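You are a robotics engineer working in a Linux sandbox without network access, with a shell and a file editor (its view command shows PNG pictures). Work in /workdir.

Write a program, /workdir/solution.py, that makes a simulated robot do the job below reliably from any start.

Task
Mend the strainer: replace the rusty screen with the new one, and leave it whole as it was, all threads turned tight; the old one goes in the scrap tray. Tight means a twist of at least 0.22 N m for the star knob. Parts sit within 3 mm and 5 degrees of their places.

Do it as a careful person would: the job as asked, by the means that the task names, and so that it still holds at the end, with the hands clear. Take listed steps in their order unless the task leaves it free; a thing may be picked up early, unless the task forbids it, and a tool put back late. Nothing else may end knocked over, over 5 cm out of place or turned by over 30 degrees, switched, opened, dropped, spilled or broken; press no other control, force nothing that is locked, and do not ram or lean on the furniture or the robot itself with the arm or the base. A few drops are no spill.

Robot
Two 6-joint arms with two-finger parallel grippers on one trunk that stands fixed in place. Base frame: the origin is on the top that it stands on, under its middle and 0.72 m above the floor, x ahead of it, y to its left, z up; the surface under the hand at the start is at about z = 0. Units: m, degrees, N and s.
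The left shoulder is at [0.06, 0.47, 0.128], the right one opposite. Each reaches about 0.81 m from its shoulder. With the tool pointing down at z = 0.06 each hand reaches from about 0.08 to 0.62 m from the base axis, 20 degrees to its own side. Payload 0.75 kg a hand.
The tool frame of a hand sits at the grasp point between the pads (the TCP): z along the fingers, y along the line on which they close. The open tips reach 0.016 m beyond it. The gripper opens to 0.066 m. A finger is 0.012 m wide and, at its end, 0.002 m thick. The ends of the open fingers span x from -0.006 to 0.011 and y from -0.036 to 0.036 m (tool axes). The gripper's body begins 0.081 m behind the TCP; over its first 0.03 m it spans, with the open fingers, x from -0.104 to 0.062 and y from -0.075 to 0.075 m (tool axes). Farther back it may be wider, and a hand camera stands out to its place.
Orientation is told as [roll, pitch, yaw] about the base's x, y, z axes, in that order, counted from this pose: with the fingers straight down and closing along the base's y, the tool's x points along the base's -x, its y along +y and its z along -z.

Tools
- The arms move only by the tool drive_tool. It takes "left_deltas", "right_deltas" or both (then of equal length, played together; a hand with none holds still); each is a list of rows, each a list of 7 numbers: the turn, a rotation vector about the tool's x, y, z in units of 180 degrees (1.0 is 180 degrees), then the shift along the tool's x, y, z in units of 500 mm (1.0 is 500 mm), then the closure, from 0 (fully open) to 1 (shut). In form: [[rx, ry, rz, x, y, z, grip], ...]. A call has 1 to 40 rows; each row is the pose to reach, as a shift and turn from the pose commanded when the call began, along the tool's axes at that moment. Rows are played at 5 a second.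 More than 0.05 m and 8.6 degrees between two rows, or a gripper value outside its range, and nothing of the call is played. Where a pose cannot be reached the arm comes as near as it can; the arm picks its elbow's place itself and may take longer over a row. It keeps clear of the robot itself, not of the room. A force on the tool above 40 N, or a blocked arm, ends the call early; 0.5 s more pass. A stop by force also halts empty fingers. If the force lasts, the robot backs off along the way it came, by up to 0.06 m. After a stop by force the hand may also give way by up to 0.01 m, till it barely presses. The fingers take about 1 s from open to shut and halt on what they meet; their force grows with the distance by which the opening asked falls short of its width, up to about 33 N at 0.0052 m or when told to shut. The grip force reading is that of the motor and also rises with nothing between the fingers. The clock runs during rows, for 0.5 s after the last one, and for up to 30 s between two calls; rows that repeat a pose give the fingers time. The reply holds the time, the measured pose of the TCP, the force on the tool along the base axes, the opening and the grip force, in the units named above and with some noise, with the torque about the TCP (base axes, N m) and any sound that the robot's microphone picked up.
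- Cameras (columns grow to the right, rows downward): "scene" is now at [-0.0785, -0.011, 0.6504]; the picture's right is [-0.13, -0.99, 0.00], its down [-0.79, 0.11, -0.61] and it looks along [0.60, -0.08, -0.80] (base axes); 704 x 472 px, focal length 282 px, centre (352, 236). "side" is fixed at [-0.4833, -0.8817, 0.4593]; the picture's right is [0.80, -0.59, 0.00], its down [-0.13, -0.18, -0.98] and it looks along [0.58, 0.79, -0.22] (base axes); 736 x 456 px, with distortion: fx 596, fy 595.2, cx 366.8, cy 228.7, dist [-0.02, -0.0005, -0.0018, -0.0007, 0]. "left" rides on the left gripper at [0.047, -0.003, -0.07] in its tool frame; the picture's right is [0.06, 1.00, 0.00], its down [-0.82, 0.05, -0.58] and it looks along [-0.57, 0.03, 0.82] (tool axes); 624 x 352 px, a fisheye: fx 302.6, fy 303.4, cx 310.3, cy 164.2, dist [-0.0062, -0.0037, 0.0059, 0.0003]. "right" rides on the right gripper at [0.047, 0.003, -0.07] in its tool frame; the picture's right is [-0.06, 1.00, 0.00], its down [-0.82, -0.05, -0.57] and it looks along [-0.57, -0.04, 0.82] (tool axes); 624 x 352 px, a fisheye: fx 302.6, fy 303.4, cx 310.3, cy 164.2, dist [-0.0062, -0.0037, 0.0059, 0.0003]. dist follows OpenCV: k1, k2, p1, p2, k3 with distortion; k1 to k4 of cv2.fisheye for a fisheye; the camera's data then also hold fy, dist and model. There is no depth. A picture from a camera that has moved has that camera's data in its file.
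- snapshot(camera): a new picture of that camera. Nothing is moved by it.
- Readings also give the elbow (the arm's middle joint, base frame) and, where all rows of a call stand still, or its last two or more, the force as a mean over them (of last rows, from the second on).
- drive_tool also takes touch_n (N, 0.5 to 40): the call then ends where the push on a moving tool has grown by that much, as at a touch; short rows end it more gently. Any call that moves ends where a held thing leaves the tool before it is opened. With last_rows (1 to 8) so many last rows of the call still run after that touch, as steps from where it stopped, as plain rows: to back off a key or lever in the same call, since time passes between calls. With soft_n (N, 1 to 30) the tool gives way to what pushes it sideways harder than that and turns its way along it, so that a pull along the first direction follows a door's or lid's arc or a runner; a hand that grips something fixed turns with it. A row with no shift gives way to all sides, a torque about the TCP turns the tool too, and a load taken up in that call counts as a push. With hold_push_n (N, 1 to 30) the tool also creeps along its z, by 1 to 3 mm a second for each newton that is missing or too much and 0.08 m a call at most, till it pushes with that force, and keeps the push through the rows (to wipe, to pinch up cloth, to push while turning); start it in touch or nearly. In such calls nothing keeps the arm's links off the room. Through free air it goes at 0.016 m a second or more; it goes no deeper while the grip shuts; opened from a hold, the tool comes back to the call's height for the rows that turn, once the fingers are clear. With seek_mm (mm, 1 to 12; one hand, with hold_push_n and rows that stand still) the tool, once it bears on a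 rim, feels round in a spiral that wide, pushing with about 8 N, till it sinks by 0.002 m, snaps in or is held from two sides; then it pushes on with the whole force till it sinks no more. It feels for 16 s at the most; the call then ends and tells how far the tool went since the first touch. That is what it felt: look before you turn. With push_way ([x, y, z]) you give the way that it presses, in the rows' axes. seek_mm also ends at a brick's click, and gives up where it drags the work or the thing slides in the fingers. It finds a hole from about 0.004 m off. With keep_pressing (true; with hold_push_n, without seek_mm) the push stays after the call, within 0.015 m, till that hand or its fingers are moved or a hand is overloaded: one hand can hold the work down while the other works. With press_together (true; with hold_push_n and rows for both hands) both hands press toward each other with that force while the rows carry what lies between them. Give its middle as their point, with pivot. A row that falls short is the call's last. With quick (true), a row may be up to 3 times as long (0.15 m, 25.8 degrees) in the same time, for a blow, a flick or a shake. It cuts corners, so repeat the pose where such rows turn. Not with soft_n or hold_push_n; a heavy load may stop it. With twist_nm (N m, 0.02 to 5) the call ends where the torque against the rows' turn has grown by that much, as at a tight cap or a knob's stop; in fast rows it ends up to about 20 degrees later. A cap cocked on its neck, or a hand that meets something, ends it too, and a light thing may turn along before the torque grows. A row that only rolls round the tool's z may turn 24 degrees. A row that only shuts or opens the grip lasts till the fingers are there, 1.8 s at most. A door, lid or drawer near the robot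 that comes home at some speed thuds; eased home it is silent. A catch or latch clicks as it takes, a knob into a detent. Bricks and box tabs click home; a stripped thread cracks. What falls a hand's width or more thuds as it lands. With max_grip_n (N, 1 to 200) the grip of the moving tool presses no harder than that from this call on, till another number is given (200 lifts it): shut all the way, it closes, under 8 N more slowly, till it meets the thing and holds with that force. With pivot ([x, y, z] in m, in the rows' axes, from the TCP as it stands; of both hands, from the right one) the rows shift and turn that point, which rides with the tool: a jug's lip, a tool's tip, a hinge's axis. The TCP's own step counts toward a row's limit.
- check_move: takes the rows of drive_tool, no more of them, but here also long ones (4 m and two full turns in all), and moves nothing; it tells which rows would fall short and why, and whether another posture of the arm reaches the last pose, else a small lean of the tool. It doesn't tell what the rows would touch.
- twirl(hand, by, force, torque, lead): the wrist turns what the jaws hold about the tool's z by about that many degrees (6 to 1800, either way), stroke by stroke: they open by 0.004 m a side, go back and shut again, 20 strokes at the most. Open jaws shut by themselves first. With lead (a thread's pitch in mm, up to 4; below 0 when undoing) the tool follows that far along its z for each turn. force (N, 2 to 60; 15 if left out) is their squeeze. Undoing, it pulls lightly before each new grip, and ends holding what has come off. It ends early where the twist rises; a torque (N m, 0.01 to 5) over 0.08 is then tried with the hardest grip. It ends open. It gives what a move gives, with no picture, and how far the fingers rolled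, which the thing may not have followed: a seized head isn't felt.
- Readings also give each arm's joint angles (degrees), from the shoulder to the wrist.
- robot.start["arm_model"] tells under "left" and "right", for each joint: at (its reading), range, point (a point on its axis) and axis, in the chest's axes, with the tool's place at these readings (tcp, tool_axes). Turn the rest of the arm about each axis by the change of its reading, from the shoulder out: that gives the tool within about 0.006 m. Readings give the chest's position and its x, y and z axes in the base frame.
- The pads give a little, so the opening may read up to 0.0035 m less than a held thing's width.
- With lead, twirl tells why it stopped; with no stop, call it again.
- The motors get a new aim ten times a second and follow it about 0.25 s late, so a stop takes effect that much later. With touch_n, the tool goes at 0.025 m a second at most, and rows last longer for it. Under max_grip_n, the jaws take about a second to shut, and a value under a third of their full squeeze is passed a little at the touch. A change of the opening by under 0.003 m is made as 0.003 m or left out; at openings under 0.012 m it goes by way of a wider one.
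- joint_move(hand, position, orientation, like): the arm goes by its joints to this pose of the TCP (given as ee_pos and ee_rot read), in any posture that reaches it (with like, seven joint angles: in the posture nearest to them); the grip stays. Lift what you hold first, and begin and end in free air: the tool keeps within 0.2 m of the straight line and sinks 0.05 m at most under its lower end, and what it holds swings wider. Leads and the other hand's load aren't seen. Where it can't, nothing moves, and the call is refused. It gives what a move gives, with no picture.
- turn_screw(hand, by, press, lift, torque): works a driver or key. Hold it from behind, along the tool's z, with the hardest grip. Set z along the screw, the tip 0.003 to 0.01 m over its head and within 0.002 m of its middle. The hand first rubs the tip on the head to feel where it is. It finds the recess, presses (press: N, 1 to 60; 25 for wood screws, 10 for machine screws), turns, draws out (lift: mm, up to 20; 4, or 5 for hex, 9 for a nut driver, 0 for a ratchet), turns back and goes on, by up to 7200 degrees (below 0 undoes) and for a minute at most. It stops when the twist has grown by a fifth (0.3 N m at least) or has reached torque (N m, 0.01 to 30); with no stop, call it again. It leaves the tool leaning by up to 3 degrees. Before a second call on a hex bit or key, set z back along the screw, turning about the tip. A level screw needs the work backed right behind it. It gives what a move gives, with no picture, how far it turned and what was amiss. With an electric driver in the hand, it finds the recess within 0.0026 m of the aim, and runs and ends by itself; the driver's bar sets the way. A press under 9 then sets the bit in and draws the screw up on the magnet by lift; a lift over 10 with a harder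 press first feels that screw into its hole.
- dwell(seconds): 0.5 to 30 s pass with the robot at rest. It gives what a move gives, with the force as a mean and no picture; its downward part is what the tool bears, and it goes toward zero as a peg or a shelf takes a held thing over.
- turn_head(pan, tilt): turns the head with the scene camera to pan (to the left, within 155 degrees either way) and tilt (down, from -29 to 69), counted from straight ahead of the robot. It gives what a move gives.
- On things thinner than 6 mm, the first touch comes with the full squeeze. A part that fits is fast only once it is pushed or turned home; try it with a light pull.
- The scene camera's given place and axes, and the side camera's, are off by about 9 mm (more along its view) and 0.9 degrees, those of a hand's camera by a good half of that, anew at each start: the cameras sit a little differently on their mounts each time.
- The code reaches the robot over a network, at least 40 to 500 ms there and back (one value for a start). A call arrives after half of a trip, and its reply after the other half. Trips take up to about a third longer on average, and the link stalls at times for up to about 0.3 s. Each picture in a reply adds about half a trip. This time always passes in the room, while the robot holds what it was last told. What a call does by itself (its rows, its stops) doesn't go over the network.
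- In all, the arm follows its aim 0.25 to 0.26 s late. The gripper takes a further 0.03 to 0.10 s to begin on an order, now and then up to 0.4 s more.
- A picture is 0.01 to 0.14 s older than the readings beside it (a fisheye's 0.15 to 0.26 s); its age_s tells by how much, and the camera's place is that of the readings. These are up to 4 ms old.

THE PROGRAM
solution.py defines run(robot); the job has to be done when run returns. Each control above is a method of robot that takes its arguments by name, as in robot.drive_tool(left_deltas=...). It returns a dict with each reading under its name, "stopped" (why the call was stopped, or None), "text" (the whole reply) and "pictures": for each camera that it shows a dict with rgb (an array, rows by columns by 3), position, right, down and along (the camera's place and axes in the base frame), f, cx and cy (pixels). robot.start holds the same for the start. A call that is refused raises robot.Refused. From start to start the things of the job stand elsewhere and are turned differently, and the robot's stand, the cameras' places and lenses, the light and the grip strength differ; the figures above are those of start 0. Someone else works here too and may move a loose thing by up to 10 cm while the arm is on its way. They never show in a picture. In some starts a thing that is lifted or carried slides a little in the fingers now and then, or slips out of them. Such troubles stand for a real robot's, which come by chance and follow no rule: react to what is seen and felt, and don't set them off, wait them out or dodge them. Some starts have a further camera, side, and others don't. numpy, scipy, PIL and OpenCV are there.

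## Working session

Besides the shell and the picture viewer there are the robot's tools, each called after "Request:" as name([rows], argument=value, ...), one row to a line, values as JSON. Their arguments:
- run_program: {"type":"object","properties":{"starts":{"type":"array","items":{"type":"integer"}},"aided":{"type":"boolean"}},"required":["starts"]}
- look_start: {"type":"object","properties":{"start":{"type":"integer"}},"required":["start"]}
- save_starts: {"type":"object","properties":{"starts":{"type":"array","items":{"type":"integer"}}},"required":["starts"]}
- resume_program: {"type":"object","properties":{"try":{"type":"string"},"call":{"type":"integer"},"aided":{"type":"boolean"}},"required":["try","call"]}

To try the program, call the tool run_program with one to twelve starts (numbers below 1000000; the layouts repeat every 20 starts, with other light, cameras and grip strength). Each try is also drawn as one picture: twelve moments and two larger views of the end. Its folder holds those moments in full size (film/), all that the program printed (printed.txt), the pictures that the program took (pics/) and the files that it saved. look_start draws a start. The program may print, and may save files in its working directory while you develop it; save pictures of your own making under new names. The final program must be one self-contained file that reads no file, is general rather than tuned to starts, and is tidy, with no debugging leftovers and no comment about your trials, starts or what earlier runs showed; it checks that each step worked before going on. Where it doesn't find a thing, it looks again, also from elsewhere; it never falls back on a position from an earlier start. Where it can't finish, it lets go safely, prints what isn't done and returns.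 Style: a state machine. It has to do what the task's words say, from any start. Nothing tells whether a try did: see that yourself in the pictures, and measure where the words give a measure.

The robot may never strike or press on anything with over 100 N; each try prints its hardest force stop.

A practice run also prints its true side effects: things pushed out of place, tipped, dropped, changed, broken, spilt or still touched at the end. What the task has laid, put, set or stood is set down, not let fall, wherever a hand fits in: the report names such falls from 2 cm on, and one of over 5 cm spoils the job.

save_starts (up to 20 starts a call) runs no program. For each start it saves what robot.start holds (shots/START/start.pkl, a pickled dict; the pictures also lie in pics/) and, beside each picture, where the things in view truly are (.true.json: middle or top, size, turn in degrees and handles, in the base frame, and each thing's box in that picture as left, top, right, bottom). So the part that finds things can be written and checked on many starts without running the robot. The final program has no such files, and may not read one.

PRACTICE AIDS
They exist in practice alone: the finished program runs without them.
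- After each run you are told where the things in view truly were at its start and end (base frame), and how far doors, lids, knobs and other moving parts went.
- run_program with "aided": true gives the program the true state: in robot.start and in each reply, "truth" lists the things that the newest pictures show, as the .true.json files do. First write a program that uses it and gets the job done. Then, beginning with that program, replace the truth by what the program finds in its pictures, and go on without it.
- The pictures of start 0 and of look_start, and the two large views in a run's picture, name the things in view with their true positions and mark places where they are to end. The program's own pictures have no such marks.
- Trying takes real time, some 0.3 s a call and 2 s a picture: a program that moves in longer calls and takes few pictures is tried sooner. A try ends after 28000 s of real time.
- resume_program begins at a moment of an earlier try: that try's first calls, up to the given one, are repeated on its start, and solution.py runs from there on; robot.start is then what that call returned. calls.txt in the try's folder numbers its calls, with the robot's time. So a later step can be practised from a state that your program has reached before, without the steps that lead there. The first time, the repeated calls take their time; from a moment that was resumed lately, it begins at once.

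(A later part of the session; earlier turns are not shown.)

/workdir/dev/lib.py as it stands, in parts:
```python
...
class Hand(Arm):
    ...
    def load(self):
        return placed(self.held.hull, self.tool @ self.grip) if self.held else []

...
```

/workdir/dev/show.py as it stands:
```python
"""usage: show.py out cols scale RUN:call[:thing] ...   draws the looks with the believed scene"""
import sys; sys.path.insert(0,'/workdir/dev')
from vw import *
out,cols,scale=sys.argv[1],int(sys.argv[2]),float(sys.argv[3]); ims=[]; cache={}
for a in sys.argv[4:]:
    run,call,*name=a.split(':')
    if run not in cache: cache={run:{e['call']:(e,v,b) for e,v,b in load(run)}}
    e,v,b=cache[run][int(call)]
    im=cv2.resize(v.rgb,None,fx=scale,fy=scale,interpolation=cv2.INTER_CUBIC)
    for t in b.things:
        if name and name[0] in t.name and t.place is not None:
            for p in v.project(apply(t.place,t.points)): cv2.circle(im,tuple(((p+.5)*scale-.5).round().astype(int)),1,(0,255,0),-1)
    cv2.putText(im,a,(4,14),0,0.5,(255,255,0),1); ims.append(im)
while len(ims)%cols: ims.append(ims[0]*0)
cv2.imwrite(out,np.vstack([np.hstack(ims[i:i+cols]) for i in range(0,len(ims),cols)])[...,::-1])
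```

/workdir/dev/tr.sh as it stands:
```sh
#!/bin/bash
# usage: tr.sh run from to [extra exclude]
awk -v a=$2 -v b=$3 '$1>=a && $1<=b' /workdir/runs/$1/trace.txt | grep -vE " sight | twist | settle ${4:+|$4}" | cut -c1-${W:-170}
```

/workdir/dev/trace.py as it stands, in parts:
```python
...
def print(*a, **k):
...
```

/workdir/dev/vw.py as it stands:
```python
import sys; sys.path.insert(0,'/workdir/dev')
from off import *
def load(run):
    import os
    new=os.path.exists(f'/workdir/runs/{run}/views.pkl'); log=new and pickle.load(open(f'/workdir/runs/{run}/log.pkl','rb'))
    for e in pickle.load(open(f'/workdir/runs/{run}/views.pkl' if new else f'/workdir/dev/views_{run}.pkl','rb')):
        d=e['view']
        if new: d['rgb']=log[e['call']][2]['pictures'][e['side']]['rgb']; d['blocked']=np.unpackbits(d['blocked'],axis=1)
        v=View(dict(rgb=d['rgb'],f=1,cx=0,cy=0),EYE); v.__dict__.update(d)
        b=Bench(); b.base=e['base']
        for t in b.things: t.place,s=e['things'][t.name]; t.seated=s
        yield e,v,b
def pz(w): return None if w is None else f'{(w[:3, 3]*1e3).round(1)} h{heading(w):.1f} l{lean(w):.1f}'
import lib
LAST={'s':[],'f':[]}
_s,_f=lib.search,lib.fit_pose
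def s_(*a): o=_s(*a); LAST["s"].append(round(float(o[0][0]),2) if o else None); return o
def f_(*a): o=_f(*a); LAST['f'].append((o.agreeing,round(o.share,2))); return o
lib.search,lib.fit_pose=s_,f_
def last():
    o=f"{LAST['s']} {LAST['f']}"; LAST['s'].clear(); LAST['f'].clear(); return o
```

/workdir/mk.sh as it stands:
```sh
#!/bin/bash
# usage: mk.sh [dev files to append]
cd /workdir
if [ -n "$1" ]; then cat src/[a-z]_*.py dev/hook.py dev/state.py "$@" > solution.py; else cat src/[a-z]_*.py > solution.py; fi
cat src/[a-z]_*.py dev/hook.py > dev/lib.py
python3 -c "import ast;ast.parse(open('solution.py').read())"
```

```bash
cd /workdir; cp -r src dev/src_037; dev/tr.sh 035_start135 140 200 "rate| go "; for r in 036_start138 037_start139; do echo "=== $r"; dev/tr.sh $r 0 200 "rate" ; done
```

```text
140 t1038 lift clamp bar grip [ 4.4 -0.  21.4] h89.8 l156.0 w 0.0246
144 t1052 regauge True [ 4.4  0.  21.4] h89.7 l156.2 part [280.3 278.6  19.9] h179.9 l0.1 [[280, 277, 27, -90.0, 180]]
154 t1072 located clamp bar [280.6 277.1   7.4] h-180 l0 [[280, 277, 7, -90.0, 180]]
157 t1080 track clamp bar [280.2 275.3   1.3] h-180.0 l0.2 [0.62] (140, 1.0) None
160 t1087 sink [ 0.5 -0.9  0.4] F [1.7, 0.2, 3.1]
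163 t1091 lift clamp bar grip [-0.6 -0.  18.5] h-90.3 l179.9 w 0.0246
166 t1104 regauge True [-1.1  0.  18.9] h-90.3 l179.9 part [  2.1  -1.9 143.5] h0.0 l2.1 [[2, -3, 150, 90.0, 178]]
176 t1126 sink [ 0.2 -1.3  8.4] F [-0.8, -3.0, 19.1]
178 t1127 regauge True [-0.8  0.  18.6] h-90.2 l179.3 part [ -0.9  -0.2 128.5] h-0.3 l1.0 [[-1, -1, 135, 90.0, 179]]
186 t1146 sink [-0.3  0.3  1.1] F [0.1, -1.6, 0.6]
187 t1149 in seat [-0.1  0.1  0.6] F [0.4, -4.2, 11.8] [[0, -1, 100, 90.0, 180]]
190 t1152 sits clamp bar True (39, 0.89) [[0, -1, 100, 90.0, 180]]
190 t1152 ## done: put on the clamp bar
=== 036_start138
0 t0 ## trouble: resumed
4 t907 right go [ 109.7 -259.9  231.8] h120.0 l180.0 off [-3.8 -1.2  4.1] w 0.066 [ 49.   5.  81.   5.  92. -71.]
6 t912 right go [  55.  -245.3  231.8] h30.0 l180.0 off [-0.9 -0.7  2. ] w 0.066 [57.  2. 86.  5. 91. 27.]
8 t916 right go [  69.7 -190.6  231.8] h-60.0 l180.0 off [ 0.   0.7 -2.3] w 0.066 [ 59.  14.  71.   5.  95. 120.]
9 t916 located scrap tray [  89.6 -225.2   15.3] h-0 l0 [[90, -225, 15, -90.0, 0]]
9 t916 tray_floor [0. 0.]
10 t923 right go [  -3.5 -466.9  330. ] h-0.6 l180.0 off [-2.7 -5.   2.1] w 0.066 [ 33. -33. 100.   5. 112.  34.]
12 t929 left go [-34.6  20.  199.7] h-30.0 l180.0 off [ 0.3 -1.7 -1.3] w 0.066 [74.  1. 94.  0. 84. 45.]
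14 t934 left go [ 20.   34.6 199.7] h-120.0 l180.0 off [ 1.2 -1.5 -1.9] w 0.066 [ 65.   2.  93.   1.  83. -54.]
16 t941 left go [-20.  -34.6 199.7] h60.0 l180.0 off [-0.8  0.3 -0.6] w 0.066 [ 74.  12.  80.   1.  87. 135.]
17 t941 located rusty screen [ 0.3  0.2 49. ] h-0 l1 [[0, 0, 50, -90.0, 0]]
18 t949 left go [  3.5 253.  330. ] h-0.6 l180.0 off [0.2 4.1 2.5] w 0.066 [ 37. -31.  98.   3. 110.  38.]
21 t963 right go [  1.5  -1.2 112.7] h135.0 l168.0 off [-1.8  1.9 -8. ] w 0.0541 [ 71.  49.  36.  14.  89. -63.]
27 t974 sink [-0.9 -0.7  1. ] F [1.1, 4.2, 8.8]
29 t979 lift rusty screen grip [13.9 -0.2 63.9] h135.5 l167.3 w 0.0345
30 t985 right go [  89.8 -225.5  115.3] h104.8 l167.4 off [-2.6  0.5  1.4] w 0.0345 [ 50.   7. 103.  16.  61. -60.]
32 t987 regauge True [13.9 -0.2 62.8] h135.6 l167.4 part [  88.9 -225.6   51.8] h-29.9 l0.6 [[89, -226, 85, -120.0, 1]]
33 t987 tray_floor [0. 0.]
36 t995 let go [  86.8 -226.1  115.9] h105.4 l166.4
38 t999 right go [ 109.6 -259.8  231.8] h120.0 l180.0 off [-0.6  0.7 -1.1] w 0.066 [ 49.   7.  81.   5.  92. -71.]
40 t1004 right go [  54.9 -245.2  231.8] h30.0 l180.0 off [-0.3 -0.2  3.4] w 0.066 [57.  2. 86.  4. 91. 27.]
42 t1009 right go [  69.6 -190.5  231.8] h-60.0 l180.0 off [ 0.4 -0.  -0.3] w 0.066 [ 59.  14.  70.   4.  95. 120.]
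43 t1009 located scrap tray [  89.8 -225.2   15.3] h-0 l0 [[90, -225, 15, -90.0, 0]]
43 t1009 tray_floor [0.34 0.33]
43 t1009 ## done: scrap the rusty screen
=== 037_start139
0 t0 ## trouble: resumed
4 t595 right go [  89.7 -264.8  231.6] h90.0 l180.0 off [-3.9 -2.1 20.9] w 0.0659 [ 53.   1.  83.   1.  92. -41.]
6 t600 right go [  49.7 -224.8  231.6] h-0.0 l180.0 off [-4.7 -1.3 14.8] w 0.0659 [62.  5. 80. -0. 93. 58.]
8 t608 right go [ 129.7 -224.8  231.6] h180.0 l180.0 off [-1.4 -0.8  8.8] w 0.0659 [  52.   15.   68.    0.   96. -131.]
9 t608 located scrap tray [  90.  -225.3   15.2] h0 l0 [[90, -225, 15, -90.0, 0]]
9 t608 tray_floor [0. 0.]
10 t618 right go [  13.1 -462.9  330. ] h0.9 l180.0 off [-1.5 -6.9  4.2] w 0.0659 [ 31. -30.  97.   1. 112.  28.]
12 t624 left go [-34.6  20.  199.7] h-30.0 l180.0 off [0.5 1.1 4.8] w 0.0655 [75.  1. 93. -3. 84. 45.]
14 t630 left go [ 20.   34.6 199.7] h-120.0 l180.0 off [ 2.4  0.4 -0.5] w 0.0655 [ 66.   3.  92.  -3.  84. -54.]
16 t637 left go [-20.  -34.6 199.7] h60.0 l180.0 off [ 1.   0.2 -0.6] w 0.0655 [ 75.  13.  79.  -3.  88. 135.]
17 t637 located rusty screen [-16.3   0.5  71.2] h-77 l69 [[-16, 0, 73, -96.0, 67]]
18 t652 left go [  2. 257. 330.] h0.9 l180.0 off [-0.6  4.1  3.2] w 0.0655 [ 39. -31.  98.  -2. 111.  40.]
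21 t666 right go [-27.3   0.7 129.7] h179.1 l140.0 off [-6.7  1.5 -3.6] w 0.0538 [ 93.  53.  34. -42.  95. -92.]
28 t681 sink [ 1.1  0.4 -0.1] F [-0.1, 1.1, 1.5]
30 t686 lift rusty screen grip [18.7 -0.  43.4] h-96.1 l151.4 w 0.0339
31 t691 right go [  94.3 -225.5   96.9] h-180.0 l151.4 off [0.4 0.4 4.3] w 0.0339 [  46.   27.   81.   21.   93. -141.]
33 t694 regauge True [19.   0.2 42.9] h-96.0 l153.5 part [  87.7 -223.8   51.3] h-84.9 l3.3 [[90, -225, 85, -102.0, 3]]
34 t694 tray_floor [0. 0.]
37 t703 let go [  87.4 -222.1  115.4] h179.7 l151.4
39 t708 right go [ 130.  -225.3  231.7] h180.0 l180.0 off [-0.4 -0.6  3.9] w 0.0659 [  51.   15.   68.    1.   96. -131.]
41 t713 right go [  90.  -265.3  231.7] h90.0 l180.0 off [-1.7  0.2  2.7] w 0.0659 [ 53.   4.  84.   0.  92. -41.]
43 t718 right go [  50.  -225.3  231.7] h-0.0 l180.0 off [-2.9  2.6  0.3] w 0.0659 [62.  7. 81. -0. 93. 58.]
44 t718 located scrap tray [  90.  -225.5   15.2] h0 l0 [[90, -225, 15, -90.0, 0]]
44 t718 tray_floor [0.32 0.31]
44 t718 ## done: scrap the rusty screen
```

```bash
cd /workdir; sed -i 's/^SEED, MOST, CHANCE = .*/SEED, MOST, CHANCE = 0, 3, dict(knob=0.35, bar=0.4, cover=0.35, screen=0.45)/' dev/inject.py; ./mk.sh dev/trace.py dev/inject.py; tail -3 solution.py
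```

```text
    return Logged.__getattr__(s, 'drive_tool')(**kw)
Logged.drive_tool = _drive_tool
SEED, MOST, CHANCE = 0, 3, dict(knob=0.35, bar=0.4, cover=0.35, screen=0.45)
```

Request:
run_program(starts=[146,147,148], aided=true)

```text
start 146: the program ran to its end; ended at 2087 s after 840 calls; force stops 3, the hardest at 60 N; side effects: none; picture: runs/038_start146/film.png
truly, at the start (base frame, m): new screen middle [0.165, 0.168, 0.034], turned 9.0 degrees; strainer cover middle [0.1, 0.05, 0.075], turned -90.0 degrees; clamp bar middle [0.1, 0.05, 0.1], turned -90.0 degrees; star knob middle [0.1, 0.106, 0.118], turned -90.0 degrees; star knob middle [0.1, -0.006, 0.118], turned -90.0 degrees; scrap tray top [0.19, -0.175, 0.004], turned -90.0 degrees; leaflet middle [0.331, 0.158, 0.133], turned -83.0 degrees; scrap tray middle [0.19, -0.175, 0.015], turned -90.0 degrees
truly, at the end (base frame, m): new screen middle [-0.028, 0.204, 0.034], turned 68.0 degrees; strainer cover middle [0.362, -0.187, 0.019], turned -135.0 degrees; clamp bar middle [0.04, 0.227, 0.007], turned -90.0 degrees; star knob middle [-0.019, 0.131, 0.012], turned 165.0 degrees; star knob middle [0.142, 0.249, 0.012], turned -45.0 degrees; rusty screen middle [0.189, -0.174, 0.038], turned -99.0 degrees; scrap tray top [0.19, -0.175, 0.004], turned -90.0 degrees; burner cap middle [0.057, -0.294, 0.009], turned -119.0 degrees
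265 INJECT rusty screen row 9 of 14
266 trouble: the right arm was stopped: injected
321 INJECT new screen row 3 of 19
322 trouble: the left arm was stopped: injected
441 trouble: the left arm cannot reach
498 trouble: the left hand does not get to its place
522 trouble: the new screen is not where it was
617 trouble: the right hand met something: stopped in row 3 (right hand): the force on the tool passed its limit at 40 N (the readings are from after the stop); the commanded pose is now the measured one
661 trouble: the fingers missed the new screen
702 trouble: the right hand does not get to its place
730 trouble: the right arm was stopped: stopped in row 37 (right hand): the force on the tool passed its limit at 60 N (the readings are from after the stop); the commanded pose is now the measured one
791 trouble: the fingers missed the new screen
836 trouble: the right hand does not get to its place
840 not done: put in the new screen; put on the cover; put on the clamp bar; screw on the left star knob; screw on the right star knob; take the hands away
calls 841 clock 2087.4 real 1979 cpu 306

start 147: the program ran to its end; ended at 1187 s after 522 calls; force stops 0; side effects: none; picture: runs/038_start147/film.png
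truly, at the start (base frame, m): new screen middle [0.081, 0.118, 0.034], turned -120.0 degrees; strainer cover middle [0.2, 0.1, 0.075], turned -90.0 degrees; clamp bar middle [0.2, 0.1, 0.1], turned -90.0 degrees; star knob middle [0.2, 0.156, 0.118], turned -90.0 degrees; star knob middle [0.2, 0.044, 0.118], turned -90.0 degrees; scrap tray top [0.29, -0.125, 0.004], turned -90.0 degrees; leaflet middle [0.496, 0.088, 0.133], turned -84.0 degrees; burner cap middle [0.16, -0.26, 0.009], turned -102.0 degrees
truly, at the end (base frame, m): new screen middle [0.2, 0.1, 0.05], turned -104.0 degrees; strainer cover middle [0.201, 0.099, 0.075], turned -90.0 degrees; clamp bar middle [0.2, 0.099, 0.1], turned -91.0 degrees; star knob middle [0.2, 0.156, 0.118], turned 21.0 degrees; star knob middle [0.2, 0.044, 0.119], turned -87.0 degrees; rusty screen middle [0.29, -0.124, 0.038], turned -120.0 degrees; scrap tray top [0.29, -0.125, 0.004], turned -90.0 degrees; burner cap middle [0.16, -0.26, 0.009], turned -102.0 degrees; scrap tray middle [0.29, -0.125, 0.015], turned -90.0 degrees
145 INJECT clamp bar row 0 of 11
146 trouble: the left arm was stopped: injected
321 INJECT clamp bar row 3 of 23
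322 trouble: the left arm was stopped: injected
calls 523 clock 1187.4 real 1257 cpu 72

start 148: the program ran to its end; ended at 2134 s after 824 calls; force stops 0; side effects: none; picture: runs/038_start148/film.png
truly, at the start (base frame, m): new screen middle [0.232, 0.284, 0.034], turned 98.0 degrees; strainer cover middle [0.2, 0.0, 0.075], turned -90.0 degrees; clamp bar middle [0.2, 0.0, 0.1], turned -90.0 degrees; star knob middle [0.2, 0.056, 0.118], turned -90.0 degrees; star knob middle [0.2, -0.056, 0.118], turned -90.0 degrees; scrap tray top [0.29, -0.225, 0.004], turned -90.0 degrees; leaflet middle [0.494, 0.037, 0.133], turned -93.0 degrees; scrap tray middle [0.29, -0.225, 0.015], turned -90.0 degrees; burner cap middle [0.16, -0.36, 0.009], turned -102.0 degrees
truly, at the end (base frame, m): new screen middle [0.232, 0.284, 0.034], turned 98.0 degrees; strainer cover middle [0.142, -0.199, 0.019], turned -90.0 degrees; clamp bar middle [0.444, -0.316, 0.007], turned -90.0 degrees; star knob middle [0.322, 0.212, 0.012], turned 151.0 degrees; star knob middle [0.323, -0.377, 0.012], turned 73.0 degrees; rusty screen middle [0.184, -0.005, 0.073], turned -72.0 degrees; scrap tray top [0.29, -0.225, 0.004], turned -90.0 degrees; burner cap middle [0.16, -0.36, 0.009], turned -102.0 degrees; scrap tray middle [0.29, -0.225, 0.015], turned -90.0 degrees
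200 INJECT rusty screen row 7 of 22
201 trouble: the right arm was stopped: injected
267 trouble: the rusty screen is not to be found
337 trouble: the rusty screen is not to be found
406 trouble: the rusty screen is not to be found
475 trouble: the rusty screen is not to be found
545 trouble: the rusty screen is not to be found
614 trouble: the rusty screen is not to be found
683 trouble: the rusty screen is not to be found
753 trouble: the rusty screen is not to be found
822 trouble: the rusty screen is not to be found
824 not done: scrap the rusty screen; put in the new screen; put on the cover; put on the clamp bar; screw on the left star knob; screw on the right star knob; take the hands away
calls 825 clock 2134.2 real 1962 cpu 294
```

```bash
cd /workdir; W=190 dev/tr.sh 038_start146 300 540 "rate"
```

```text
301 t597 right go [  69.5 -259.8  231.6] h60.0 l180.0 off [ 1.1 -1.6  4.3] w 0.0659 [ 66. -14. 104.  -2.  93.   7.]
303 t602 right go [  54.9 -205.2  231.6] h-30.0 l180.0 off [ 0.3  1.  -0.3] w 0.0659 [ 72.  -4.  95.  -2.  93. 103.]
304 t602 located scrap tray [  89.7 -225.2   15.1] h0 l0 [[90, -225, 15, -90.0, 0]]
304 t602 tray_floor [0.33 0.31]
304 t602 ## done: scrap the rusty screen
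305 t607 right go [  82.9 -417.7  330. ] h-0.7 l180.0 off [ 1.7 -7.9 -0.6] w 0.0659 [ 34. -32. 100.  -0. 116.  37.]
307 t612 left go [ 29.  137.3 143.7] h-30.0 l180.0 off [-0.5 -0.5 -0.7] w 0.0655 [ 76. -11. 118.   4.  72.  46.]
309 t617 left go [ 83.6 151.9 143.7] h-120.0 l180.0 off [-0.3  0.3 -3.7] w 0.0655 [ 65. -10. 118.   4.  72. -55.]
311 t624 left go [ 43.6  82.6 143.7] h60.0 l180.0 off [ 0.5  1.1 -3.2] w 0.0655 [ 75.  -1. 107.   4.  73. 135.]
312 t624 located new screen [ 64.4 117.6  33.7] h0 l0 [[65, 118, 34, 9.0, 0]]
314 t632 left go [ 64.4 117.6  97.2] h0.0 l180.0 off [ 1.2 -1.   0.9] w 0.0545 [ 70.  -3. 118.   4.  63.  70.]
315 t632 track new screen [ 64.3 117.9   0.8] h-0.0 l0.0 [0.91] (217, 0.98) [[65, 118, 34, 9.0, 0]]
318 t639 sink [0.1 0.5 1. ] F [1.0, -1.3, 4.3]
321 t643 lift new screen grip [-0.   0.  66.3] h0.1 l179.8 w 0.0338
321 t643 ## INJECT new screen row 3 of 19
322 t647 ## trouble: the left arm was stopped: injected
325 t653 left go [ 18.8  98.3 255. ] h-0.0 l180.0 off [-0.9 -0.8  3.2] w 0.0657 [79. -7. 92.  4. 93. 79.]
326 t653 spot new screen ['[83.4 84.8 17.2] h110.0 l90.0', '[96.7 54.3 17.2] h-130.0 l90.0', '[28.6 86.9 17.2] h170.0 l90.0'] [0.4] [[109, 51, 18, -133.0, 90]]
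328 t663 left go [ 54.9  53.3 111.1] h-0.0 l180.0 off [-1.2 -2.3  0.2] w 0.0657 [ 75.   7. 103.   4.  69.  75.]
330 t668 left go [ 94.9  93.3 111.1] h-90.0 l180.0 off [-0.6 -0.1  0.2] w 0.0657 [ 67.   2. 110.   4.  66. -23.]
332 t675 left go [ 94.9  13.3 111.1] h90.0 l180.0 off [-1.1 -0.  -3.4] w 0.0657 [ 71.  16.  92.   4.  72. 161.]
333 t675 located new screen [109.4  50.9  17.1] h137 l90 [[109, 51, 18, -133.0, 90]]
335 t683 left go [110.1  50.3  64.3] h-42.8 l156.0 off [-1.8 -1.2  0.5] w 0.0538 [ 74.   4. 122. -17.  34.  46.]
336 t683 track new screen [84.5 74.3 17.2] h137.0 l90.0 [0.49] (14, 0.93) [[109, 51, 18, -133.0, 90]]
341 t694 sink [-0.6 -1.4  1. ] F [-0.2, -1.1, 5.0]
343 t698 lift new screen grip [36.2  0.1 -5.8] h144.7 l66.0 w 0.0342
344 t707 left go [-126.8  153.3   58.8] h-135.0 l134.0 off [ 0.6 -1.9 -2.4] w 0.0342 [117.  24. 103.  -9.  96. -15.]
348 t716 let go [-124.5  152.9  116.5] h-135.0 l133.2
350 t720 left go [-98.7 193.3 151.2] h-120.0 l180.0 off [-0.5 -0.1  3.3] w 0.0659 [105. -24. 127.   3.  74. -15.]
352 t725 left go [-84.  138.6 151.2] h150.0 l180.0 off [-0.1 -0.9 -1.7] w 0.0659 [  99.  -12.  118.    4.   73. -111.]
354 t732 left go [-153.3  178.6  151.2] h-30.0 l180.0 off [ 1.6 -0.1  1. ] w 0.0659 [115. -17. 121.   3.  73.  85.]
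357 t737 left go [-145.1  186.6  255. ] h-30.0 l180.0 off [-0.6  1.1  1.4] w 0.0659 [115. -20. 105.   3.  94.  85.]
358 t737 spot new screen ['[-124.9  155.3   17.2] h130.0 l90.0', '[-134.7  196.4   17.2] h110.0 l90.0', '[-161.   118.4   17.2] h-150.0 l90.0'] [0.37] [[-128, 154, 34, 68.0, 180]]
360 t748 left go [-138.   149.6  111.1] h-30.0 l180.0 off [-0.5 -0.  -3.1] w 0.0659 [110.  -9. 123.   4.  65.  80.]
362 t752 left go [-83.4 164.3 111.1] h-120.0 l180.0 off [ 0.5 -1.1  1.8] w 0.0659 [100. -15. 128.   3.  65. -20.]
364 t757 left go [-68.7 109.6 111.1] h150.0 l180.0 off [ 0.3  0.  -2. ] w 0.0659 [  95.   -5.  118.    4.   65. -115.]
367 t761 left go [-97.4 115.2 111.1] h150.0 l180.0 off [ 0.6 -0.7  1.2] w 0.0659 [ 100.   -6.  118.    3.   65. -109.]
369 t766 left go [-112.   169.8  111.1] h-120.0 l180.0 off [-0.1  0.2 -0.7] w 0.0659 [106. -15. 128.   3.  65. -14.]
371 t770 left go [-166.7  155.2  111.1] h-30.0 l180.0 off [ 2.1  3.1 -3.7] w 0.0659 [115.  -8. 122.   4.  66.  85.]
373 t777 left go [ 92.1 302.2 330. ] h-0.7 l180.0 off [-4.5  2.1  1.9] w 0.0659 [ 39. -33.  99.   5. 112.  39.]
374 t777 spot new screen [] [0.08] [[-128, 154, 34, 68.0, 180]]
377 t777 spot new screen [] [0.09] [[-128, 154, 34, 68.0, 180]]
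379 t789 left go [-160.  200.  255.] h-90.0 l180.0 off [-1.9  1.   0.6] w 0.0659 [119. -21. 105.   3.  94.  29.]
380 t789 spot new screen ['[-120.9  192.9   17.2] h90.0 l90.0', '[-120.9  147.8   17.2] h90.0 l90.0', '[-74.7  89.4  17.2] h90.0 l90.0'] [0.4] [[-128, 154, 34, 68.0, 180]]
382 t800 left go [-120.9  154.3  111.1] h-90.0 l180.0 off [-1.7 -2.1 -2.6] w 0.0659 [107. -10. 124.   4.  65.  17.]
384 t805 left go [-160.9  114.3  111.1] h-0.0 l180.0 off [ 0.8 -1.3 -1.7] w 0.0659 [111.  -2. 114.   3.  66. 112.]
386 t812 left go [-80.9 114.3 111.1] h180.0 l180.0 off [-1.7 -1.4  3.5] w 0.0659 [ 98.  -6. 119.   4.  65. -82.]
389 t817 left go [-34.7  55.9 111.1] h180.0 l180.0 off [ 0.4  0.3 -1.9] w 0.0659 [ 89.   4. 107.   4.  68. -91.]
391 t824 left go [-94.7  90.5 111.1] h-60.0 l180.0 off [-0.5  0.4 -0.4] w 0.0659 [ 99.  -1. 114.   4.  66.  39.]
392 t824 left go None off False w 0.0659 [ 99.  -1. 114.   4.  66.  39.]
394 t830 left go [-20.  194.6 255. ] h-60.0 l180.0 off [-1.7  2.6  1.6] w 0.0659 [ 85. -27. 110.   4.  95.  25.]
395 t830 spot new screen ['[-147.8  129.4   17.2] h-130.0 l90.0', '[-36.9 149.2  17.2] h-170.0 l90.0', '[-160.9   86.    17.2] h-110.0 l90.0'] [0.37] [[-128, 154, 34, 68.0, 180]]
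397 t839 left go [-23.9 189.7 111.1] h-60.0 l180.0 off [-1.1 -0.3 -1.1] w 0.0659 [ 86. -20. 133.   4.  66.  26.]
399 t844 left go [ 30.8 175.  111.1] h-150.0 l180.0 off [-0.  -0.4 -2.1] w 0.0659 [ 73. -15. 129.   4.  65. -77.]
401 t851 left go [-38.5 135.  111.1] h30.0 l180.0 off [ 1.   0.  -0.5] w 0.0659 [ 90. -10. 124.   3.  65. 120.]
404 t856 left go [-189.5  117.5  111.1] h-0.0 l180.0 off [ 2.8 -0.4 -2.3] w 0.0659 [116.  -0. 113.   3.  66. 116.]
406 t861 left go [-149.5  157.5  111.1] h-90.0 l180.0 off [-0.3 -1.3  4. ] w 0.0659 [113. -11. 123.   3.  65.  23.]
408 t865 left go [-109.5  117.5  111.1] h180.0 l180.0 off [-0.7 -0.8 -0.3] w 0.0659 [103.  -5. 118.   3.  65. -77.]
411 t872 left go [-125.4  300.   255. ] h150.0 l180.0 off [1.8 2.7 1.1] w 0.0659 [127. -42. 119.   3. 100. -84.]
412 t872 spot new screen ['[-227.8  465.3   17.2] h90.0 l90.0', '[-233.9  416.7   17.2] h130.0 l90.0', '[-215.6  372.    17.2] h-170.0 l90.0'] [0.44] [[-128, 154, 34, 68.0, 180]]
416 t898 left go [-227.8  471.8  111.1] h-90.0 l180.0 off [ 1.3 -2.9 -0.1] w 0.0659 [-165.  -26.  137.    3.   69.  105.]
417 t898 left go None off False w 0.0659 [-166.  -26.  137.    3.   68.  105.]
420 t923 left go [-227.8  371.8  151.1] h90.0 l180.0 off [1.8 1.1 0.1] w 0.0659 [ 167.  -30.  132.    3.   77. -103.]
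421 t923 left go None off False w 0.0659 [ 167.  -30.  132.    3.   77. -103.]
423 t927 left go [-212.4  351.   111.1] h90.0 l180.0 off [ 1.2 -1.5 -0. ] w 0.0659 [ 158.  -29.  139.    3.   68. -111.]
424 t927 left go None off False w 0.0659 [ 159.  -29.  139.    3.   68. -111.]
427 t950 left go [-212.4  451.   151.1] h-90.0 l180.0 off [ 1.4 -0.1 -1.7] w 0.0659 [-170.  -33.  135.    3.   77.  101.]
431 t973 left go [-152.4  391.   151.1] h180.0 l180.0 off [ 1.2 -0.1  3.9] w 0.0659 [167. -49. 141.   3.  85. -13.]
433 t975 left go None off False w 0.0659 [167. -49. 142.   3.  85. -13.]
434 t980 left go [-182.6  317.8  151.1] h90.0 l180.0 off [-1.2  0.1 -0.3] w 0.0659 [ 146.  -34.  135.    3.   78. -124.]
437 t991 left go [-242.6  377.8  151.1] h-0.0 l180.0 off [ 0.5 -0.8 -3.6] w 0.0659 [169. -26. 130.   3.  75. 169.]
438 t991 left go None off False w 0.0659 [169. -26. 130.   3.  75. 169.]
438 t991 located new screen [-197.1  382.6   17.3] h179 l90 [[-128, 154, 34, 68.0, 180]]
440 t1000 left go [-194.2  382.5   64.5] h178.7 l168.0 off [-2.9 -1.4 48.8] w 0.054 [170. -25. 137.   1.  78. -11.]
441 t1000 track new screen [-237.7  395.4   17.2] h179.7 l90.0 [0.22] (12, 0.25) [[-128, 154, 34, 68.0, 180]]
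441 t1000 ## trouble: the left arm cannot reach
445 t1014 left go [ 92.1 302.2 330. ] h-0.7 l180.0 off [ -1.1 -12.7  44.5] w 0.054 [ 42. -26.  86.   5. 120.  42.]
448 t1014 leaflet [232.7 109.8   0. ] h8.0 l0.0 (161, 0.93) 0.88 [[231, 108, 133, -83.0, 0]]
449 t1027 detour 27
451 t1040 left go [-224.2  360.6  111.1] h60.0 l180.0 off [-3.1 -2.5 46.1] w 0.0659 [ 163.  -30.  131.    3.   77. -137.]
452 t1040 left go None off False w 0.0659 [ 163.  -30.  131.    3.   77. -137.]
455 t1064 left go [-204.2  455.3  151.1] h-90.0 l180.0 off [-1.3 -1.4 36.9] w 0.0659 [-168.  -34.  128.    3.   87.  102.]
456 t1064 left go None off False w 0.0659 [-168.  -34.  128.    3.   87.  102.]
460 t1089 left go [-203.1  375.4  255. ] h150.0 l180.0 off [-7.3 -0.1 43.3] w 0.0659 [166. -33. 106.   3. 105. -44.]
461 t1089 spot new screen ['[-205.3  380.5   17.2] h90.0 l90.0', '[-206.5  446.7   17.2] h90.0 l90.0', '[-218.8  468.8   17.2] h90.0 l90.0'] [0.37] [[-128, 154, 34, 68.0, 180]]
463 t1100 left go [-205.3  307.   111.1] h90.0 l180.0 off [-1.6  0.2 36. ] w 0.0659 [ 147.  -27.  131.    3.   76. -123.]
465 t1109 left go [-225.3  381.6  111.1] h-60.0 l180.0 off [ 1.5 -0.7 36.9] w 0.0659 [169. -30. 133.   3.  76. 109.]
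466 t1109 left go None off False w 0.0659 [168. -30. 133.   3.  76. 109.]
469 t1124 left go [-206.5  453.2  111.1] h-90.0 l180.0 off [ 4.2 -4.3 34. ] w 0.0659 [-169.  -34.  136.    3.   78.  101.]
473 t1149 left go [-226.5  378.5  111.1] h60.0 l180.0 off [ 4.8  0.7 28.9] w 0.0659 [ 168.  -29.  133.    3.   76. -131.]
474 t1149 left go None off False w 0.0659 [ 168.  -29.  133.    3.   76. -131.]
478 t1176 left go [-218.8  475.3  111.1] h-90.0 l180.0 off [ 8.2 -5.4 25. ] w 0.0659 [-164.  -29.  135.    3.   77.  107.]
479 t1176 left go None off False w 0.0659 [-164.  -29.  135.    3.   77.  107.]
482 t1200 left go [-218.8  375.3  151.1] h90.0 l180.0 off [ 2.   0.9 21.5] w 0.0659 [ 167.  -30.  128.    3.   84. -103.]
483 t1200 left go None off False w 0.0659 [ 167.  -30.  128.    3.   84. -103.]
483 t1200 located new screen [-196.1  413.2   17.2] h-180 l90 [[-128, 154, 34, 68.0, 180]]
483 t1200 rough left 1 ('[-194.6  411.2   26.4] h-149.8 l156.0', np.float64(20.3))
483 t1200 rough left 1 ('[-194.6  411.2   26.4] h-149.8 l156.0', np.float64(20.3))
485 t1209 left go [-194.6  411.2   64.4] h-149.8 l156.0 off [ 8.5  1.  47.6] w 0.054 [168. -17. 135.  10.  86.  18.]
486 t1209 track new screen [-235.9  395.4   17.2] h-176.5 l90.0 [0.19] (9, 0.2) [[-128, 154, 34, 68.0, 180]]
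498 t1220 ## trouble: the left hand does not get to its place
503 t1227 left go [-222.4  362.8  111.1] h60.0 l180.0 off [-56.5  55.3  68.1] w 0.0659 [164.   3. 106.  23. 109.  30.]
504 t1227 left go None off False w 0.0659 [164.   3. 106.  23. 109.  30.]
504 t1227 detour 50
507 t1251 left go [-202.4  457.4  151.1] h-90.0 l180.0 off [ -60.5 -115.2   80.7] w 0.0659 [151. -21. 111.  15.  93. 175.]
508 t1251 left go None off False w 0.0659 [151. -21. 111.  15.  93. 175.]
509 t1253 detour 33
511 t1256 left go [-201.2  375.4  255. ] h150.0 l180.0 off [-61.2 -37.2 -19.1] w 0.0659 [149. -21. 110.  16.  93. 145.]
512 t1256 spot new screen ['[-198.4  471.6   17.2] h90.0 l90.0', '[-223.8  446.3   17.2] h90.0 l90.0', '[-211.4  452.3   17.2] h-170.0 l90.0'] [0.4] [[-128, 154, 34, 68.0, 180]]
515 t1269 left go [-218.4  472.8  111.1] h-60.0 l180.0 off [-52.7 -51.7 142. ] w 0.0659 [175. -20. 105.   9.  99.  28.]
516 t1269 left go None off False w 0.0659 [175. -19. 105.   9.  99.  28.]
516 t1269 detour 20
517 t1271 left go [-198.4  378.1  151.1] h90.0 l180.0 off [-81.4  44.8 121.1] w 0.0659 [175. -17.  99.  10. 103.  18.]
518 t1271 left go None off False w 0.0659 [175. -17.  99.  10. 103.  18.]
518 t1271 located new screen [-195.5  432.5   17.2] h180 l90 [[-128, 154, 34, 68.0, 180]]
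518 t1271 rough right 0 []
518 t1271 rough left 2 ('[-194.1  434.5   26.3] h150.0 l156.0', np.float64(22.3))
518 t1271 rough left 2 ('[-194.1  434.5   26.3] h150.0 l156.0', np.float64(22.4))
519 t1276 detour 55
521 t1290 left go [-194.1  434.5   64.4] h150.0 l156.0 off [ 31.6  -7.9 336.7] w 0.054 [171. -35.  85.  14. 125. 175.]
522 t1290 track new screen None [0.11] (8, 0.47) [[-128, 154, 34, 68.0, 180]]
522 t1290 ## trouble: the new screen is not where it was
524 t1292 detour 49
526 t1301 left go [-215.5  467.1  111.1] h-60.0 l180.0 off [416.7  78.5 141.5] w 0.0659 [-26. -18. 104.  -2.  91. 129.]
527 t1301 left go None off False w 0.0659 [-26. -18. 105.  -2.  91. 129.]
530 t1312 left go [-225.5  380.5  151.1] h60.0 l180.0 off [ -65.9 -201.4  259.2] w 0.0659 [136.   9.  40.   3. 126.  25.]
531 t1312 left go None off False w 0.0659 [136.   9.  39.   3. 126.  25.]
532 t1313 detour 45
534 t1321 left go [-194.4  452.5  255. ] h-150.0 l180.0 off [297.6 -87.1  44.5] w 0.0659 [ 24. -41. 111.  -1. 104.  82.]
535 t1321 spot new screen ['[-244.1  639.6   17.2] h170.0 l90.0'] [0.39] [[-128, 154, 34, 68.0, 180]]
538 t1335 left go [-176.4  653.8  111.1] h-150.0 l180.0 off [ 358.6 -465.3   43.1] w 0.0659 [ 46.  -8. 113.   2.  71. 106.]
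539 t1335 left go None off False w 0.0659 [ 46.  -8. 113.   2.  71. 106.]
539 t1335 left go None off False w 0.0659 [ 46.  -8. 113.   2.  71. 106.]
539 t1335 left go None off False w 0.0659 [ 46.  -8. 113.   2.  71. 106.]
```

```bash
cd /workdir; W=190 dev/tr.sh 038_start148 198 268 | head -40
```

```text
198 t498 sink [1.  0.3 0.8] F [0.2, 2.4, 4.4]
200 t503 lift rusty screen grip [-1.1  0.5 65.9] h-180.0 l179.6 w 0.0343
200 t503 ## INJECT rusty screen row 7 of 22
201 t508 ## trouble: the right arm was stopped: injected
205 t517 right go [ 110.  -260.4  231.5] h120.0 l180.0 off [ 0.2 -1.1  9.3] w 0.066 [ 38.  -7.  96.   3.  90. -80.]
207 t522 right go [  55.4 -245.7  231.5] h30.0 l180.0 off [-2.3 -1.8  6.9] w 0.066 [ 47. -13. 102.   2.  90.  19.]
209 t527 right go [  70.  -191.1  231.5] h-60.0 l180.0 off [ 0.1  0.3 -0.6] w 0.066 [ 52.  -2.  91.   2.  91. 114.]
210 t527   rate scrap tray 3 1.74 [  89.8 -225.7   15. ] h-0 l0
210 t527   rate scrap tray 3 0.86 [  79.3 -216.3   15.5] h-90 l0
210 t527 located scrap tray [  89.8 -225.7   15. ] h-0 l0 [[90, -225, 15, -90.0, 0]]
210 t527 tray_floor [0. 0.]
212 t533 right go [ 25.3 -42.9 255. ] h-30.0 l180.0 off [-1.6  1.3 -2.4] w 0.066 [ 68.  22.  55.   1. 105. 100.]
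213 t533 spot rusty screen [] [0.21] [[-16, -5, 73, -72.0, 67]]
214 t539 right go [  -2.8 -375.3  330. ] h0.0 l180.0 off [-1.1 -6.2  0.7] w 0.066 [ 30. -33. 100.   3. 113.  33.]
215 t539 spot rusty screen [] [0.16] [[-16, -5, 73, -72.0, 67]]
218 t539 spot rusty screen [] [0.14] [[-16, -5, 73, -72.0, 67]]
220 t549 right go [-34.6 -20.  255. ] h30.0 l180.0 off [-3.2  3.7 -5.6] w 0.066 [ 77.  23.  53.   1. 105.  48.]
221 t549 spot rusty screen [] [0.11] [[-16, -5, 73, -72.0, 67]]
223 t556 right go [ -34.6 -180.   255. ] h30.0 l180.0 off [-1.6 -1.7  3.5] w 0.066 [ 69. -10.  96.   1.  95.  41.]
224 t556 spot rusty screen [] [0.21] [[-16, -5, 73, -72.0, 67]]
226 t563 right go [ 120. -160.  255.] h-0.0 l180.0 off [ 1.4 -1.  -1.6] w 0.066 [48. 10. 73.  3. 99. 51.]
227 t563 spot rusty screen [] [0.18] [[-16, -5, 73, -72.0, 67]]
229 t572 right go [-140.   -34.6  255. ] h120.0 l180.0 off [-1.   0.6 -5.3] w 0.066 [ 90.  16.  64.   1. 101. -28.]
230 t572 spot rusty screen [] [0.13] [[-16, -5, 73, -72.0, 67]]
231 t582 right go [  -2.8 -375.3  330. ] h0.0 l180.0 off [-0.3 -6.2  3.4] w 0.066 [ 30. -33.  99.   3. 114.  32.]
233 t587 left go [-34.6 180.  255. ] h-30.0 l180.0 off [-2.  -0.9  0.4] w 0.066 [69. -9. 95.  1. 97. 37.]
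234 t587 spot rusty screen [] [0.17] [[-16, -5, 73, -72.0, 67]]
235 t592 left go [ -3.3 344.7 330. ] h0.0 l180.0 off [-3.8  1.6  2.1] w 0.066 [ 40. -29.  97.   2. 114.  39.]
237 t598 right go [-180.  -194.6  255. ] h60.0 l180.0 off [-2.4 -2.1  1.2] w 0.066 [ 99. -16. 101.   0.  95.  40.]
238 t598 spot rusty screen [] [0.23] [[-16, -5, 73, -72.0, 67]]
239 t604 right go [  -2.8 -375.3  330. ] h0.0 l180.0 off [ 0.  -7.3  1.1] w 0.066 [ 29. -33. 100.   3. 114.  32.]
241 t610 left go [120. 160. 255.] h-0.0 l180.0 off [ 1.8 -0.2 -5.9] w 0.066 [ 48.  11.  72.   1. 101.  47.]
242 t610 spot rusty screen [] [0.1] [[-16, -5, 73, -72.0, 67]]
243 t616 left go [ -3.3 344.7 330. ] h0.0 l180.0 off [0.4 2.6 1.7] w 0.066 [ 40. -29.  97.   1. 114.  38.]
245 t621 right go [ -34.6 -340.   255. ] h30.0 l180.0 off [ 2.3 -1.5  1.1] w 0.066 [ 48. -36. 116.   2. 100.  19.]
246 t621 spot rusty screen [] [0.24] [[-16, -5, 73, -72.0, 67]]
248 t627 right go [ 120. -320.  255.] h-0.0 l180.0 off [ 3.7  1.2 -8.4] w 0.066 [28. -9. 97.  3. 95. 30.]
249 t627 spot rusty screen [] [0.14] [[-16, -5, 73, -72.0, 67]]
250 t633 right go [  -2.8 -375.3  330. ] h0.0 l180.0 off [ 1.4 -3.3  2. ] w 0.066 [ 31. -33.  99.   2. 113.  33.]
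252 t638 left go [-180.   194.6  255. ] h-60.0 l180.0 off [-1.6 -0.3 -1.7] w 0.066 [ 97. -15. 101.   1.  97.  35.]
```

```bash
cd /workdir; python3 - <<'E'
import pickle, collections,re
log=pickle.load(open('runs/038_start146/log.pkl','rb'))
skip=('left_','right_','chest','head','clock')
for i in list(range(412,446))+list(range(484,506)):
    n,k,r=log[i]
    if n=='drive_tool':
        print(i,len(list(k.values())[0]),r['left_joint angles'],'|'.join(x for x in r['text'].split('\n') if not x.startswith(skip))[:330])
print(log[0][2]['arm_model']['left']['range'])
E
W=190 dev/tr.sh 038_start146 326 440 | grep -E "rate|located"; python3 dev/show.py view/a.png 2 1.2 038_start146:351:new 038_start146:353:new 038_start146:355:new 038_start146:438:new
```

```text
413 2 [126.6, -42.0, 0.0, 119.1, 3.1, 100.3, -84.0] left joints allow a turn about the tool's z of: [90.0, -260.0]
414 40 [-9.2, -36.2, 0.0, 116.8, 4.6, 98.3, 3.3] left joints allow a turn about the tool's z of: [170.0, -170.0]
415 40 [-147.1, -30.3, 0.0, 113.8, 2.9, 96.8, 94.0] left joints allow a turn about the tool's z of: [270.0, -80.0]
416 14 [-165.5, -25.6, 0.0, 137.1, 2.8, 68.5, 105.1] left hand out of reach, approached as far as the arm can: row 12 (row 12: the arm would meet the robot's body; short by 0.004 m and 0.0 degrees)|left joints allow a turn about the tool's z of: [40.0, -50.0]
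418 40 [-48.9, -31.6, 0.0, 118.0, 4.4, 93.6, 30.8] left joints allow a turn about the tool's z of: [200.0, -140.0]
419 40 [90.3, -32.9, 0.0, 117.5, 3.5, 92.5, -55.3] left joints allow a turn about the tool's z of: [120.0, -230.0]
420 29 [166.5, -29.6, 0.0, 131.9, 2.8, 76.8, -103.2] left joints allow a turn about the tool's z of: [70.0, -270.0]
422 2 [166.6, -29.6, 0.0, 132.0, 2.8, 76.7, -103.2] left joints allow a turn about the tool's z of: [70.0, -270.0]
423 8 [158.4, -28.9, 0.0, 139.5, 2.9, 67.9, -111.0] left joints allow a turn about the tool's z of: [60.0, -280.0]
425 40 [36.6, -35.1, 0.0, 127.1, 4.2, 85.6, -32.5] left joints allow a turn about the tool's z of: [140.0, -200.0]
426 40 [-103.9, -35.4, 0.0, 127.8, 4.0, 86.1, 56.9] left joints allow a turn about the tool's z of: [230.0, -110.0]
427 24 [-169.7, -33.2, 0.0, 134.7, 2.9, 77.5, 100.7] left joints allow a turn about the tool's z of: [270.0, -70.0]
429 40 [-36.6, -40.9, 0.0, 137.8, 4.8, 81.2, 54.4] left joints allow a turn about the tool's z of: [230.0, -120.0]
430 40 [102.4, -46.2, 0.0, 139.8, 3.3, 82.9, 10.0] left joints allow a turn about the tool's z of: [180.0, -160.0]
431 22 [167.2, -49.1, 0.0, 141.5, 2.8, 84.6, -12.8] left joints allow a turn about the tool's z of: [160.0, -180.0]
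433 2 [167.2, -49.1, 0.0, 141.6, 2.8, 84.6, -12.8] left joints allow a turn about the tool's z of: [160.0, -180.0]
434 22 [145.7, -33.7, 0.0, 134.6, 3.0, 77.6, -124.0] left joints allow a turn about the tool's z of: [50.0, -300.0]
436 40 [167.0, -27.0, 0.0, 130.8, 2.8, 75.0, 147.6] left joints allow a turn about the tool's z of: [320.0, -20.0]
437 6 [168.7, -26.4, 0.0, 130.4, 2.7, 74.9, 168.8] left joints allow a turn about the tool's z of: [340.0, 0.0]
439 2 [168.7, -26.2, 0.0, 130.3, 2.8, 74.9, 168.8] left joints allow a turn about the tool's z of: [340.0, 0.0]
440 34 [169.6, -24.8, 0.0, 137.0, 0.7, 77.9, -10.6] left hand out of reach, approached as far as the arm can: row 30 (row 30: the arm would meet the robot's body; short by 0.008 m and 0.0 degrees)|left joints allow a turn about the tool's z of: [0.0, -30.0]
442 2 [169.6, -24.6, 0.0, 137.1, 0.7, 77.8, -10.6] left joints allow a turn about the tool's z of: [0.0, -30.0]
443 8 [170.0, -28.2, 0.0, 121.7, 0.9, 97.2, -11.1] left joints allow a turn about the tool's z of: [160.0, -180.0]
444 40 [62.4, -26.3, 0.0, 85.8, 5.0, 120.1, 33.3] left joints allow a turn about the tool's z of: [200.0, -140.0]
445 9 [41.6, -26.3, 0.0, 85.8, 5.3, 120.1, 41.8] left joints allow a turn about the tool's z of: [210.0, -130.0]
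484 2 [167.2, -30.2, 0.0, 128.4, 2.5, 84.0, -102.6] left joints allow a turn about the tool's z of: [70.0, -270.0]
485 27 [168.2, -17.4, 0.0, 134.7, 10.1, 86.5, 17.7] left hand out of reach, approached as far as the arm can: row 25 (row 25: the arm would meet the robot's body; short by 0.018 m and 0.0 degrees)|left joints allow a turn about the tool's z of: [0.0, 0.0]
487 8 [163.8, -15.5, 0.0, 133.3, 9.9, 86.3, 16.9] left joints allow a turn about the tool's z of: [0.0, 0.0]
488 8 [163.8, -15.5, 0.0, 133.4, 9.9, 86.3, 16.9] left hand out of reach, approached as far as the arm can: row 1 (row 1: the arm would meet the robot's body; short by 0.028 m and 6.0 degrees)|left joints allow a turn about the tool's z of: [0.0, 0.0]
489 8 [163.8, -15.5, 0.0, 133.4, 9.9, 86.3, 16.9] left hand out of reach, approached as far as the arm can: row 1 (row 1: the arm would meet the robot's body; short by 0.025 m and 6.0 degrees)|left joints allow a turn about the tool's z of: [0.0, 0.0]
490 8 [163.8, -15.5, 0.0, 133.4, 9.9, 86.2, 16.9] left hand out of reach, approached as far as the arm can: row 1 (row 1: the arm would meet the robot's body; short by 0.013 m and 5.0 degrees)|left joints allow a turn about the tool's z of: [0.0, 0.0]
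491 8 [163.8, -15.5, 0.0, 133.4, 9.9, 86.2, 16.9] left hand out of reach, approached as far as the arm can: row 1 (row 1: the arm would meet the robot's body; short by 0.013 m and 5.0 degrees)|left joints allow a turn about the tool's z of: [0.0, 0.0]
492 8 [163.8, -15.5, 0.0, 133.5, 9.9, 86.2, 16.9] left hand out of reach, approached as far as the arm can: row 1 (row 1: the arm would meet the robot's body; short by 0.012 m and 5.0 degrees)|left joints allow a turn about the tool's z of: [0.0, 0.0]
493 8 [163.8, -15.5, 0.0, 133.5, 9.9, 86.2, 16.9] left hand out of reach, approached as far as the arm can: row 1 (row 1: the arm would meet the robot's body; short by 0.012 m and 5.0 degrees)|left joints allow a turn about the tool's z of: [0.0, 0.0]
494 8 [163.9, -15.5, 0.0, 133.5, 9.9, 86.2, 16.9] left hand out of reach, approached as far as the arm can: row 1 (row 1: the arm would meet the robot's body; short by 0.012 m and 5.0 degrees)|left joints allow a turn about the tool's z of: [0.0, 0.0]
495 8 [163.9, -15.5, 0.0, 133.5, 9.9, 86.2, 16.9] left hand out of reach, approached as far as the arm can: row 1 (row 1: the arm would meet the robot's body; short by 0.011 m and 5.0 degrees)|left joints allow a turn about the tool's z of: [0.0, 0.0]
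496 8 [163.9, -15.5, 0.0, 133.5, 9.9, 86.2, 16.9] left hand out of reach, approached as far as the arm can: row 1 (row 1: the arm would meet the robot's body; short by 0.011 m and 5.0 degrees)|left joints allow a turn about the tool's z of: [0.0, 0.0]
497 8 [163.9, -15.4, 0.0, 133.5, 9.9, 86.2, 16.9] left hand out of reach, approached as far as the arm can: row 1 (row 1: the arm would meet the robot's body; short by 0.011 m and 5.0 degrees)|left joints allow a turn about the tool's z of: [0.0, 0.0]
498 8 [163.9, -15.4, 0.0, 133.5, 9.9, 86.2, 16.9] left hand out of reach, approached as far as the arm can: row 1 (row 1: the arm would meet the robot's body; short by 0.012 m and 5.0 degrees)|left joints allow a turn about the tool's z of: [0.0, 0.0]
499 2 [163.9, -15.4, 0.0, 133.6, 9.9, 86.2, 16.9] left joints allow a turn about the tool's z of: [0.0, 0.0]
500 12 [158.1, 6.2, 0.0, 86.9, 21.3, 125.2, 28.3] left hand out of reach, approached as far as the arm can: row 5 (row 5: joint 5 at its end (1 is at the shoulder); short by 0.007 m and 1.0 degrees)|left joints allow a turn about the tool's z of: [200.0, -140.0]
501 2 [158.0, 6.5, 0.0, 86.5, 21.5, 125.4, 28.5] left joints allow a turn about the tool's z of: [200.0, -140.0]
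502 40 [158.0, 6.8, 0.0, 86.1, 21.6, 125.4, 28.6] left hand out of reach, approached as far as the arm can: row 1 (row 1: joint 5 at its end (1 is at the shoulder); short by 0.036 m and 3.0 degrees)|left joints allow a turn about the tool's z of: [200.0, -140.0]
503 6 [164.3, 2.9, 0.0, 106.1, 23.1, 109.2, 30.2] left joints allow a turn about the tool's z of: [200.0, -140.0]
505 40 [151.8, -20.9, 0.0, 111.0, 14.9, 92.4, 175.2] left hand out of reach, approached as far as the arm can: row 20 (row 20: joint 6 at its end (1 is at the shoulder); short by 0.003 m and 6.0 degrees)|left joints allow a turn about the tool's z of: [350.0, 0.0]
[[-175.0, 175.0], [-104.0, 70.0], [0.0, 0.0], [2.0, 178.0], [-175.0, 175.0], [-105.0, 126.0], [-175.0, 175.0]]
333 t675   rate new screen 3 1.45 [109.4  50.9  17.1] h137 l90
333 t675   rate new screen 3 0.90 [111.2  60.4  17.2] h168 l90
333 t675   rate new screen 3 0.62 [103.5  48.1  17.1] h101 l90
333 t675   rate new screen 3 0.80 [112.7  71.2  17.2] h-149 l90
333 t675 located new screen [109.4  50.9  17.1] h137 l90 [[109, 51, 18, -133.0, 90]]
355 t732   rate new screen 3 0.65 [-111.7  164.3   17.2] h179 l90
365 t757   rate new screen 3 0.54 [-109.1  144.5   17.2] h152 l90
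372 t770   rate new screen 3 0.64 [-129.9  119.    17.2] h110 l90
372 t770   rate new screen 3 0.50 [-115.6  149.3   17.2] h160 l90
387 t812   rate new screen 3 0.51 [-119.6  111.1   17.2] h91 l90
387 t812   rate new screen 3 0.60 [-113.3  108.5   17.1] h-102 l90
387 t812   rate new screen 3 0.55 [-107.5  105.    17.1] h-119 l90
421 t923   rate new screen 2 0.68 [-212.   429.8   17.3] h90 l90
421 t923   rate new screen 2 0.58 [-216.7  431.    17.3] h-97 l90
421 t923   rate new screen 2 0.63 [-215.8  444.7   17.2] h-109 l90
432 t973   rate new screen 3 0.59 [-198.7  391.1   17.2] h-180 l90
438 t991   rate new screen 2 0.84 [-197.1  382.6   17.3] h179 l90
438 t991   rate new screen 2 0.74 [-190.2  390.7   17.2] h-163 l90
438 t991   rate new screen 2 0.55 [-197.1  396.1   17.2] h90 l90
438 t991   rate new screen 2 0.52 [-195.8  395.9   17.2] h-121 l90
438 t991 located new screen [-197.1  382.6   17.3] h179 l90 [[-128, 154, 34, 68.0, 180]]
```

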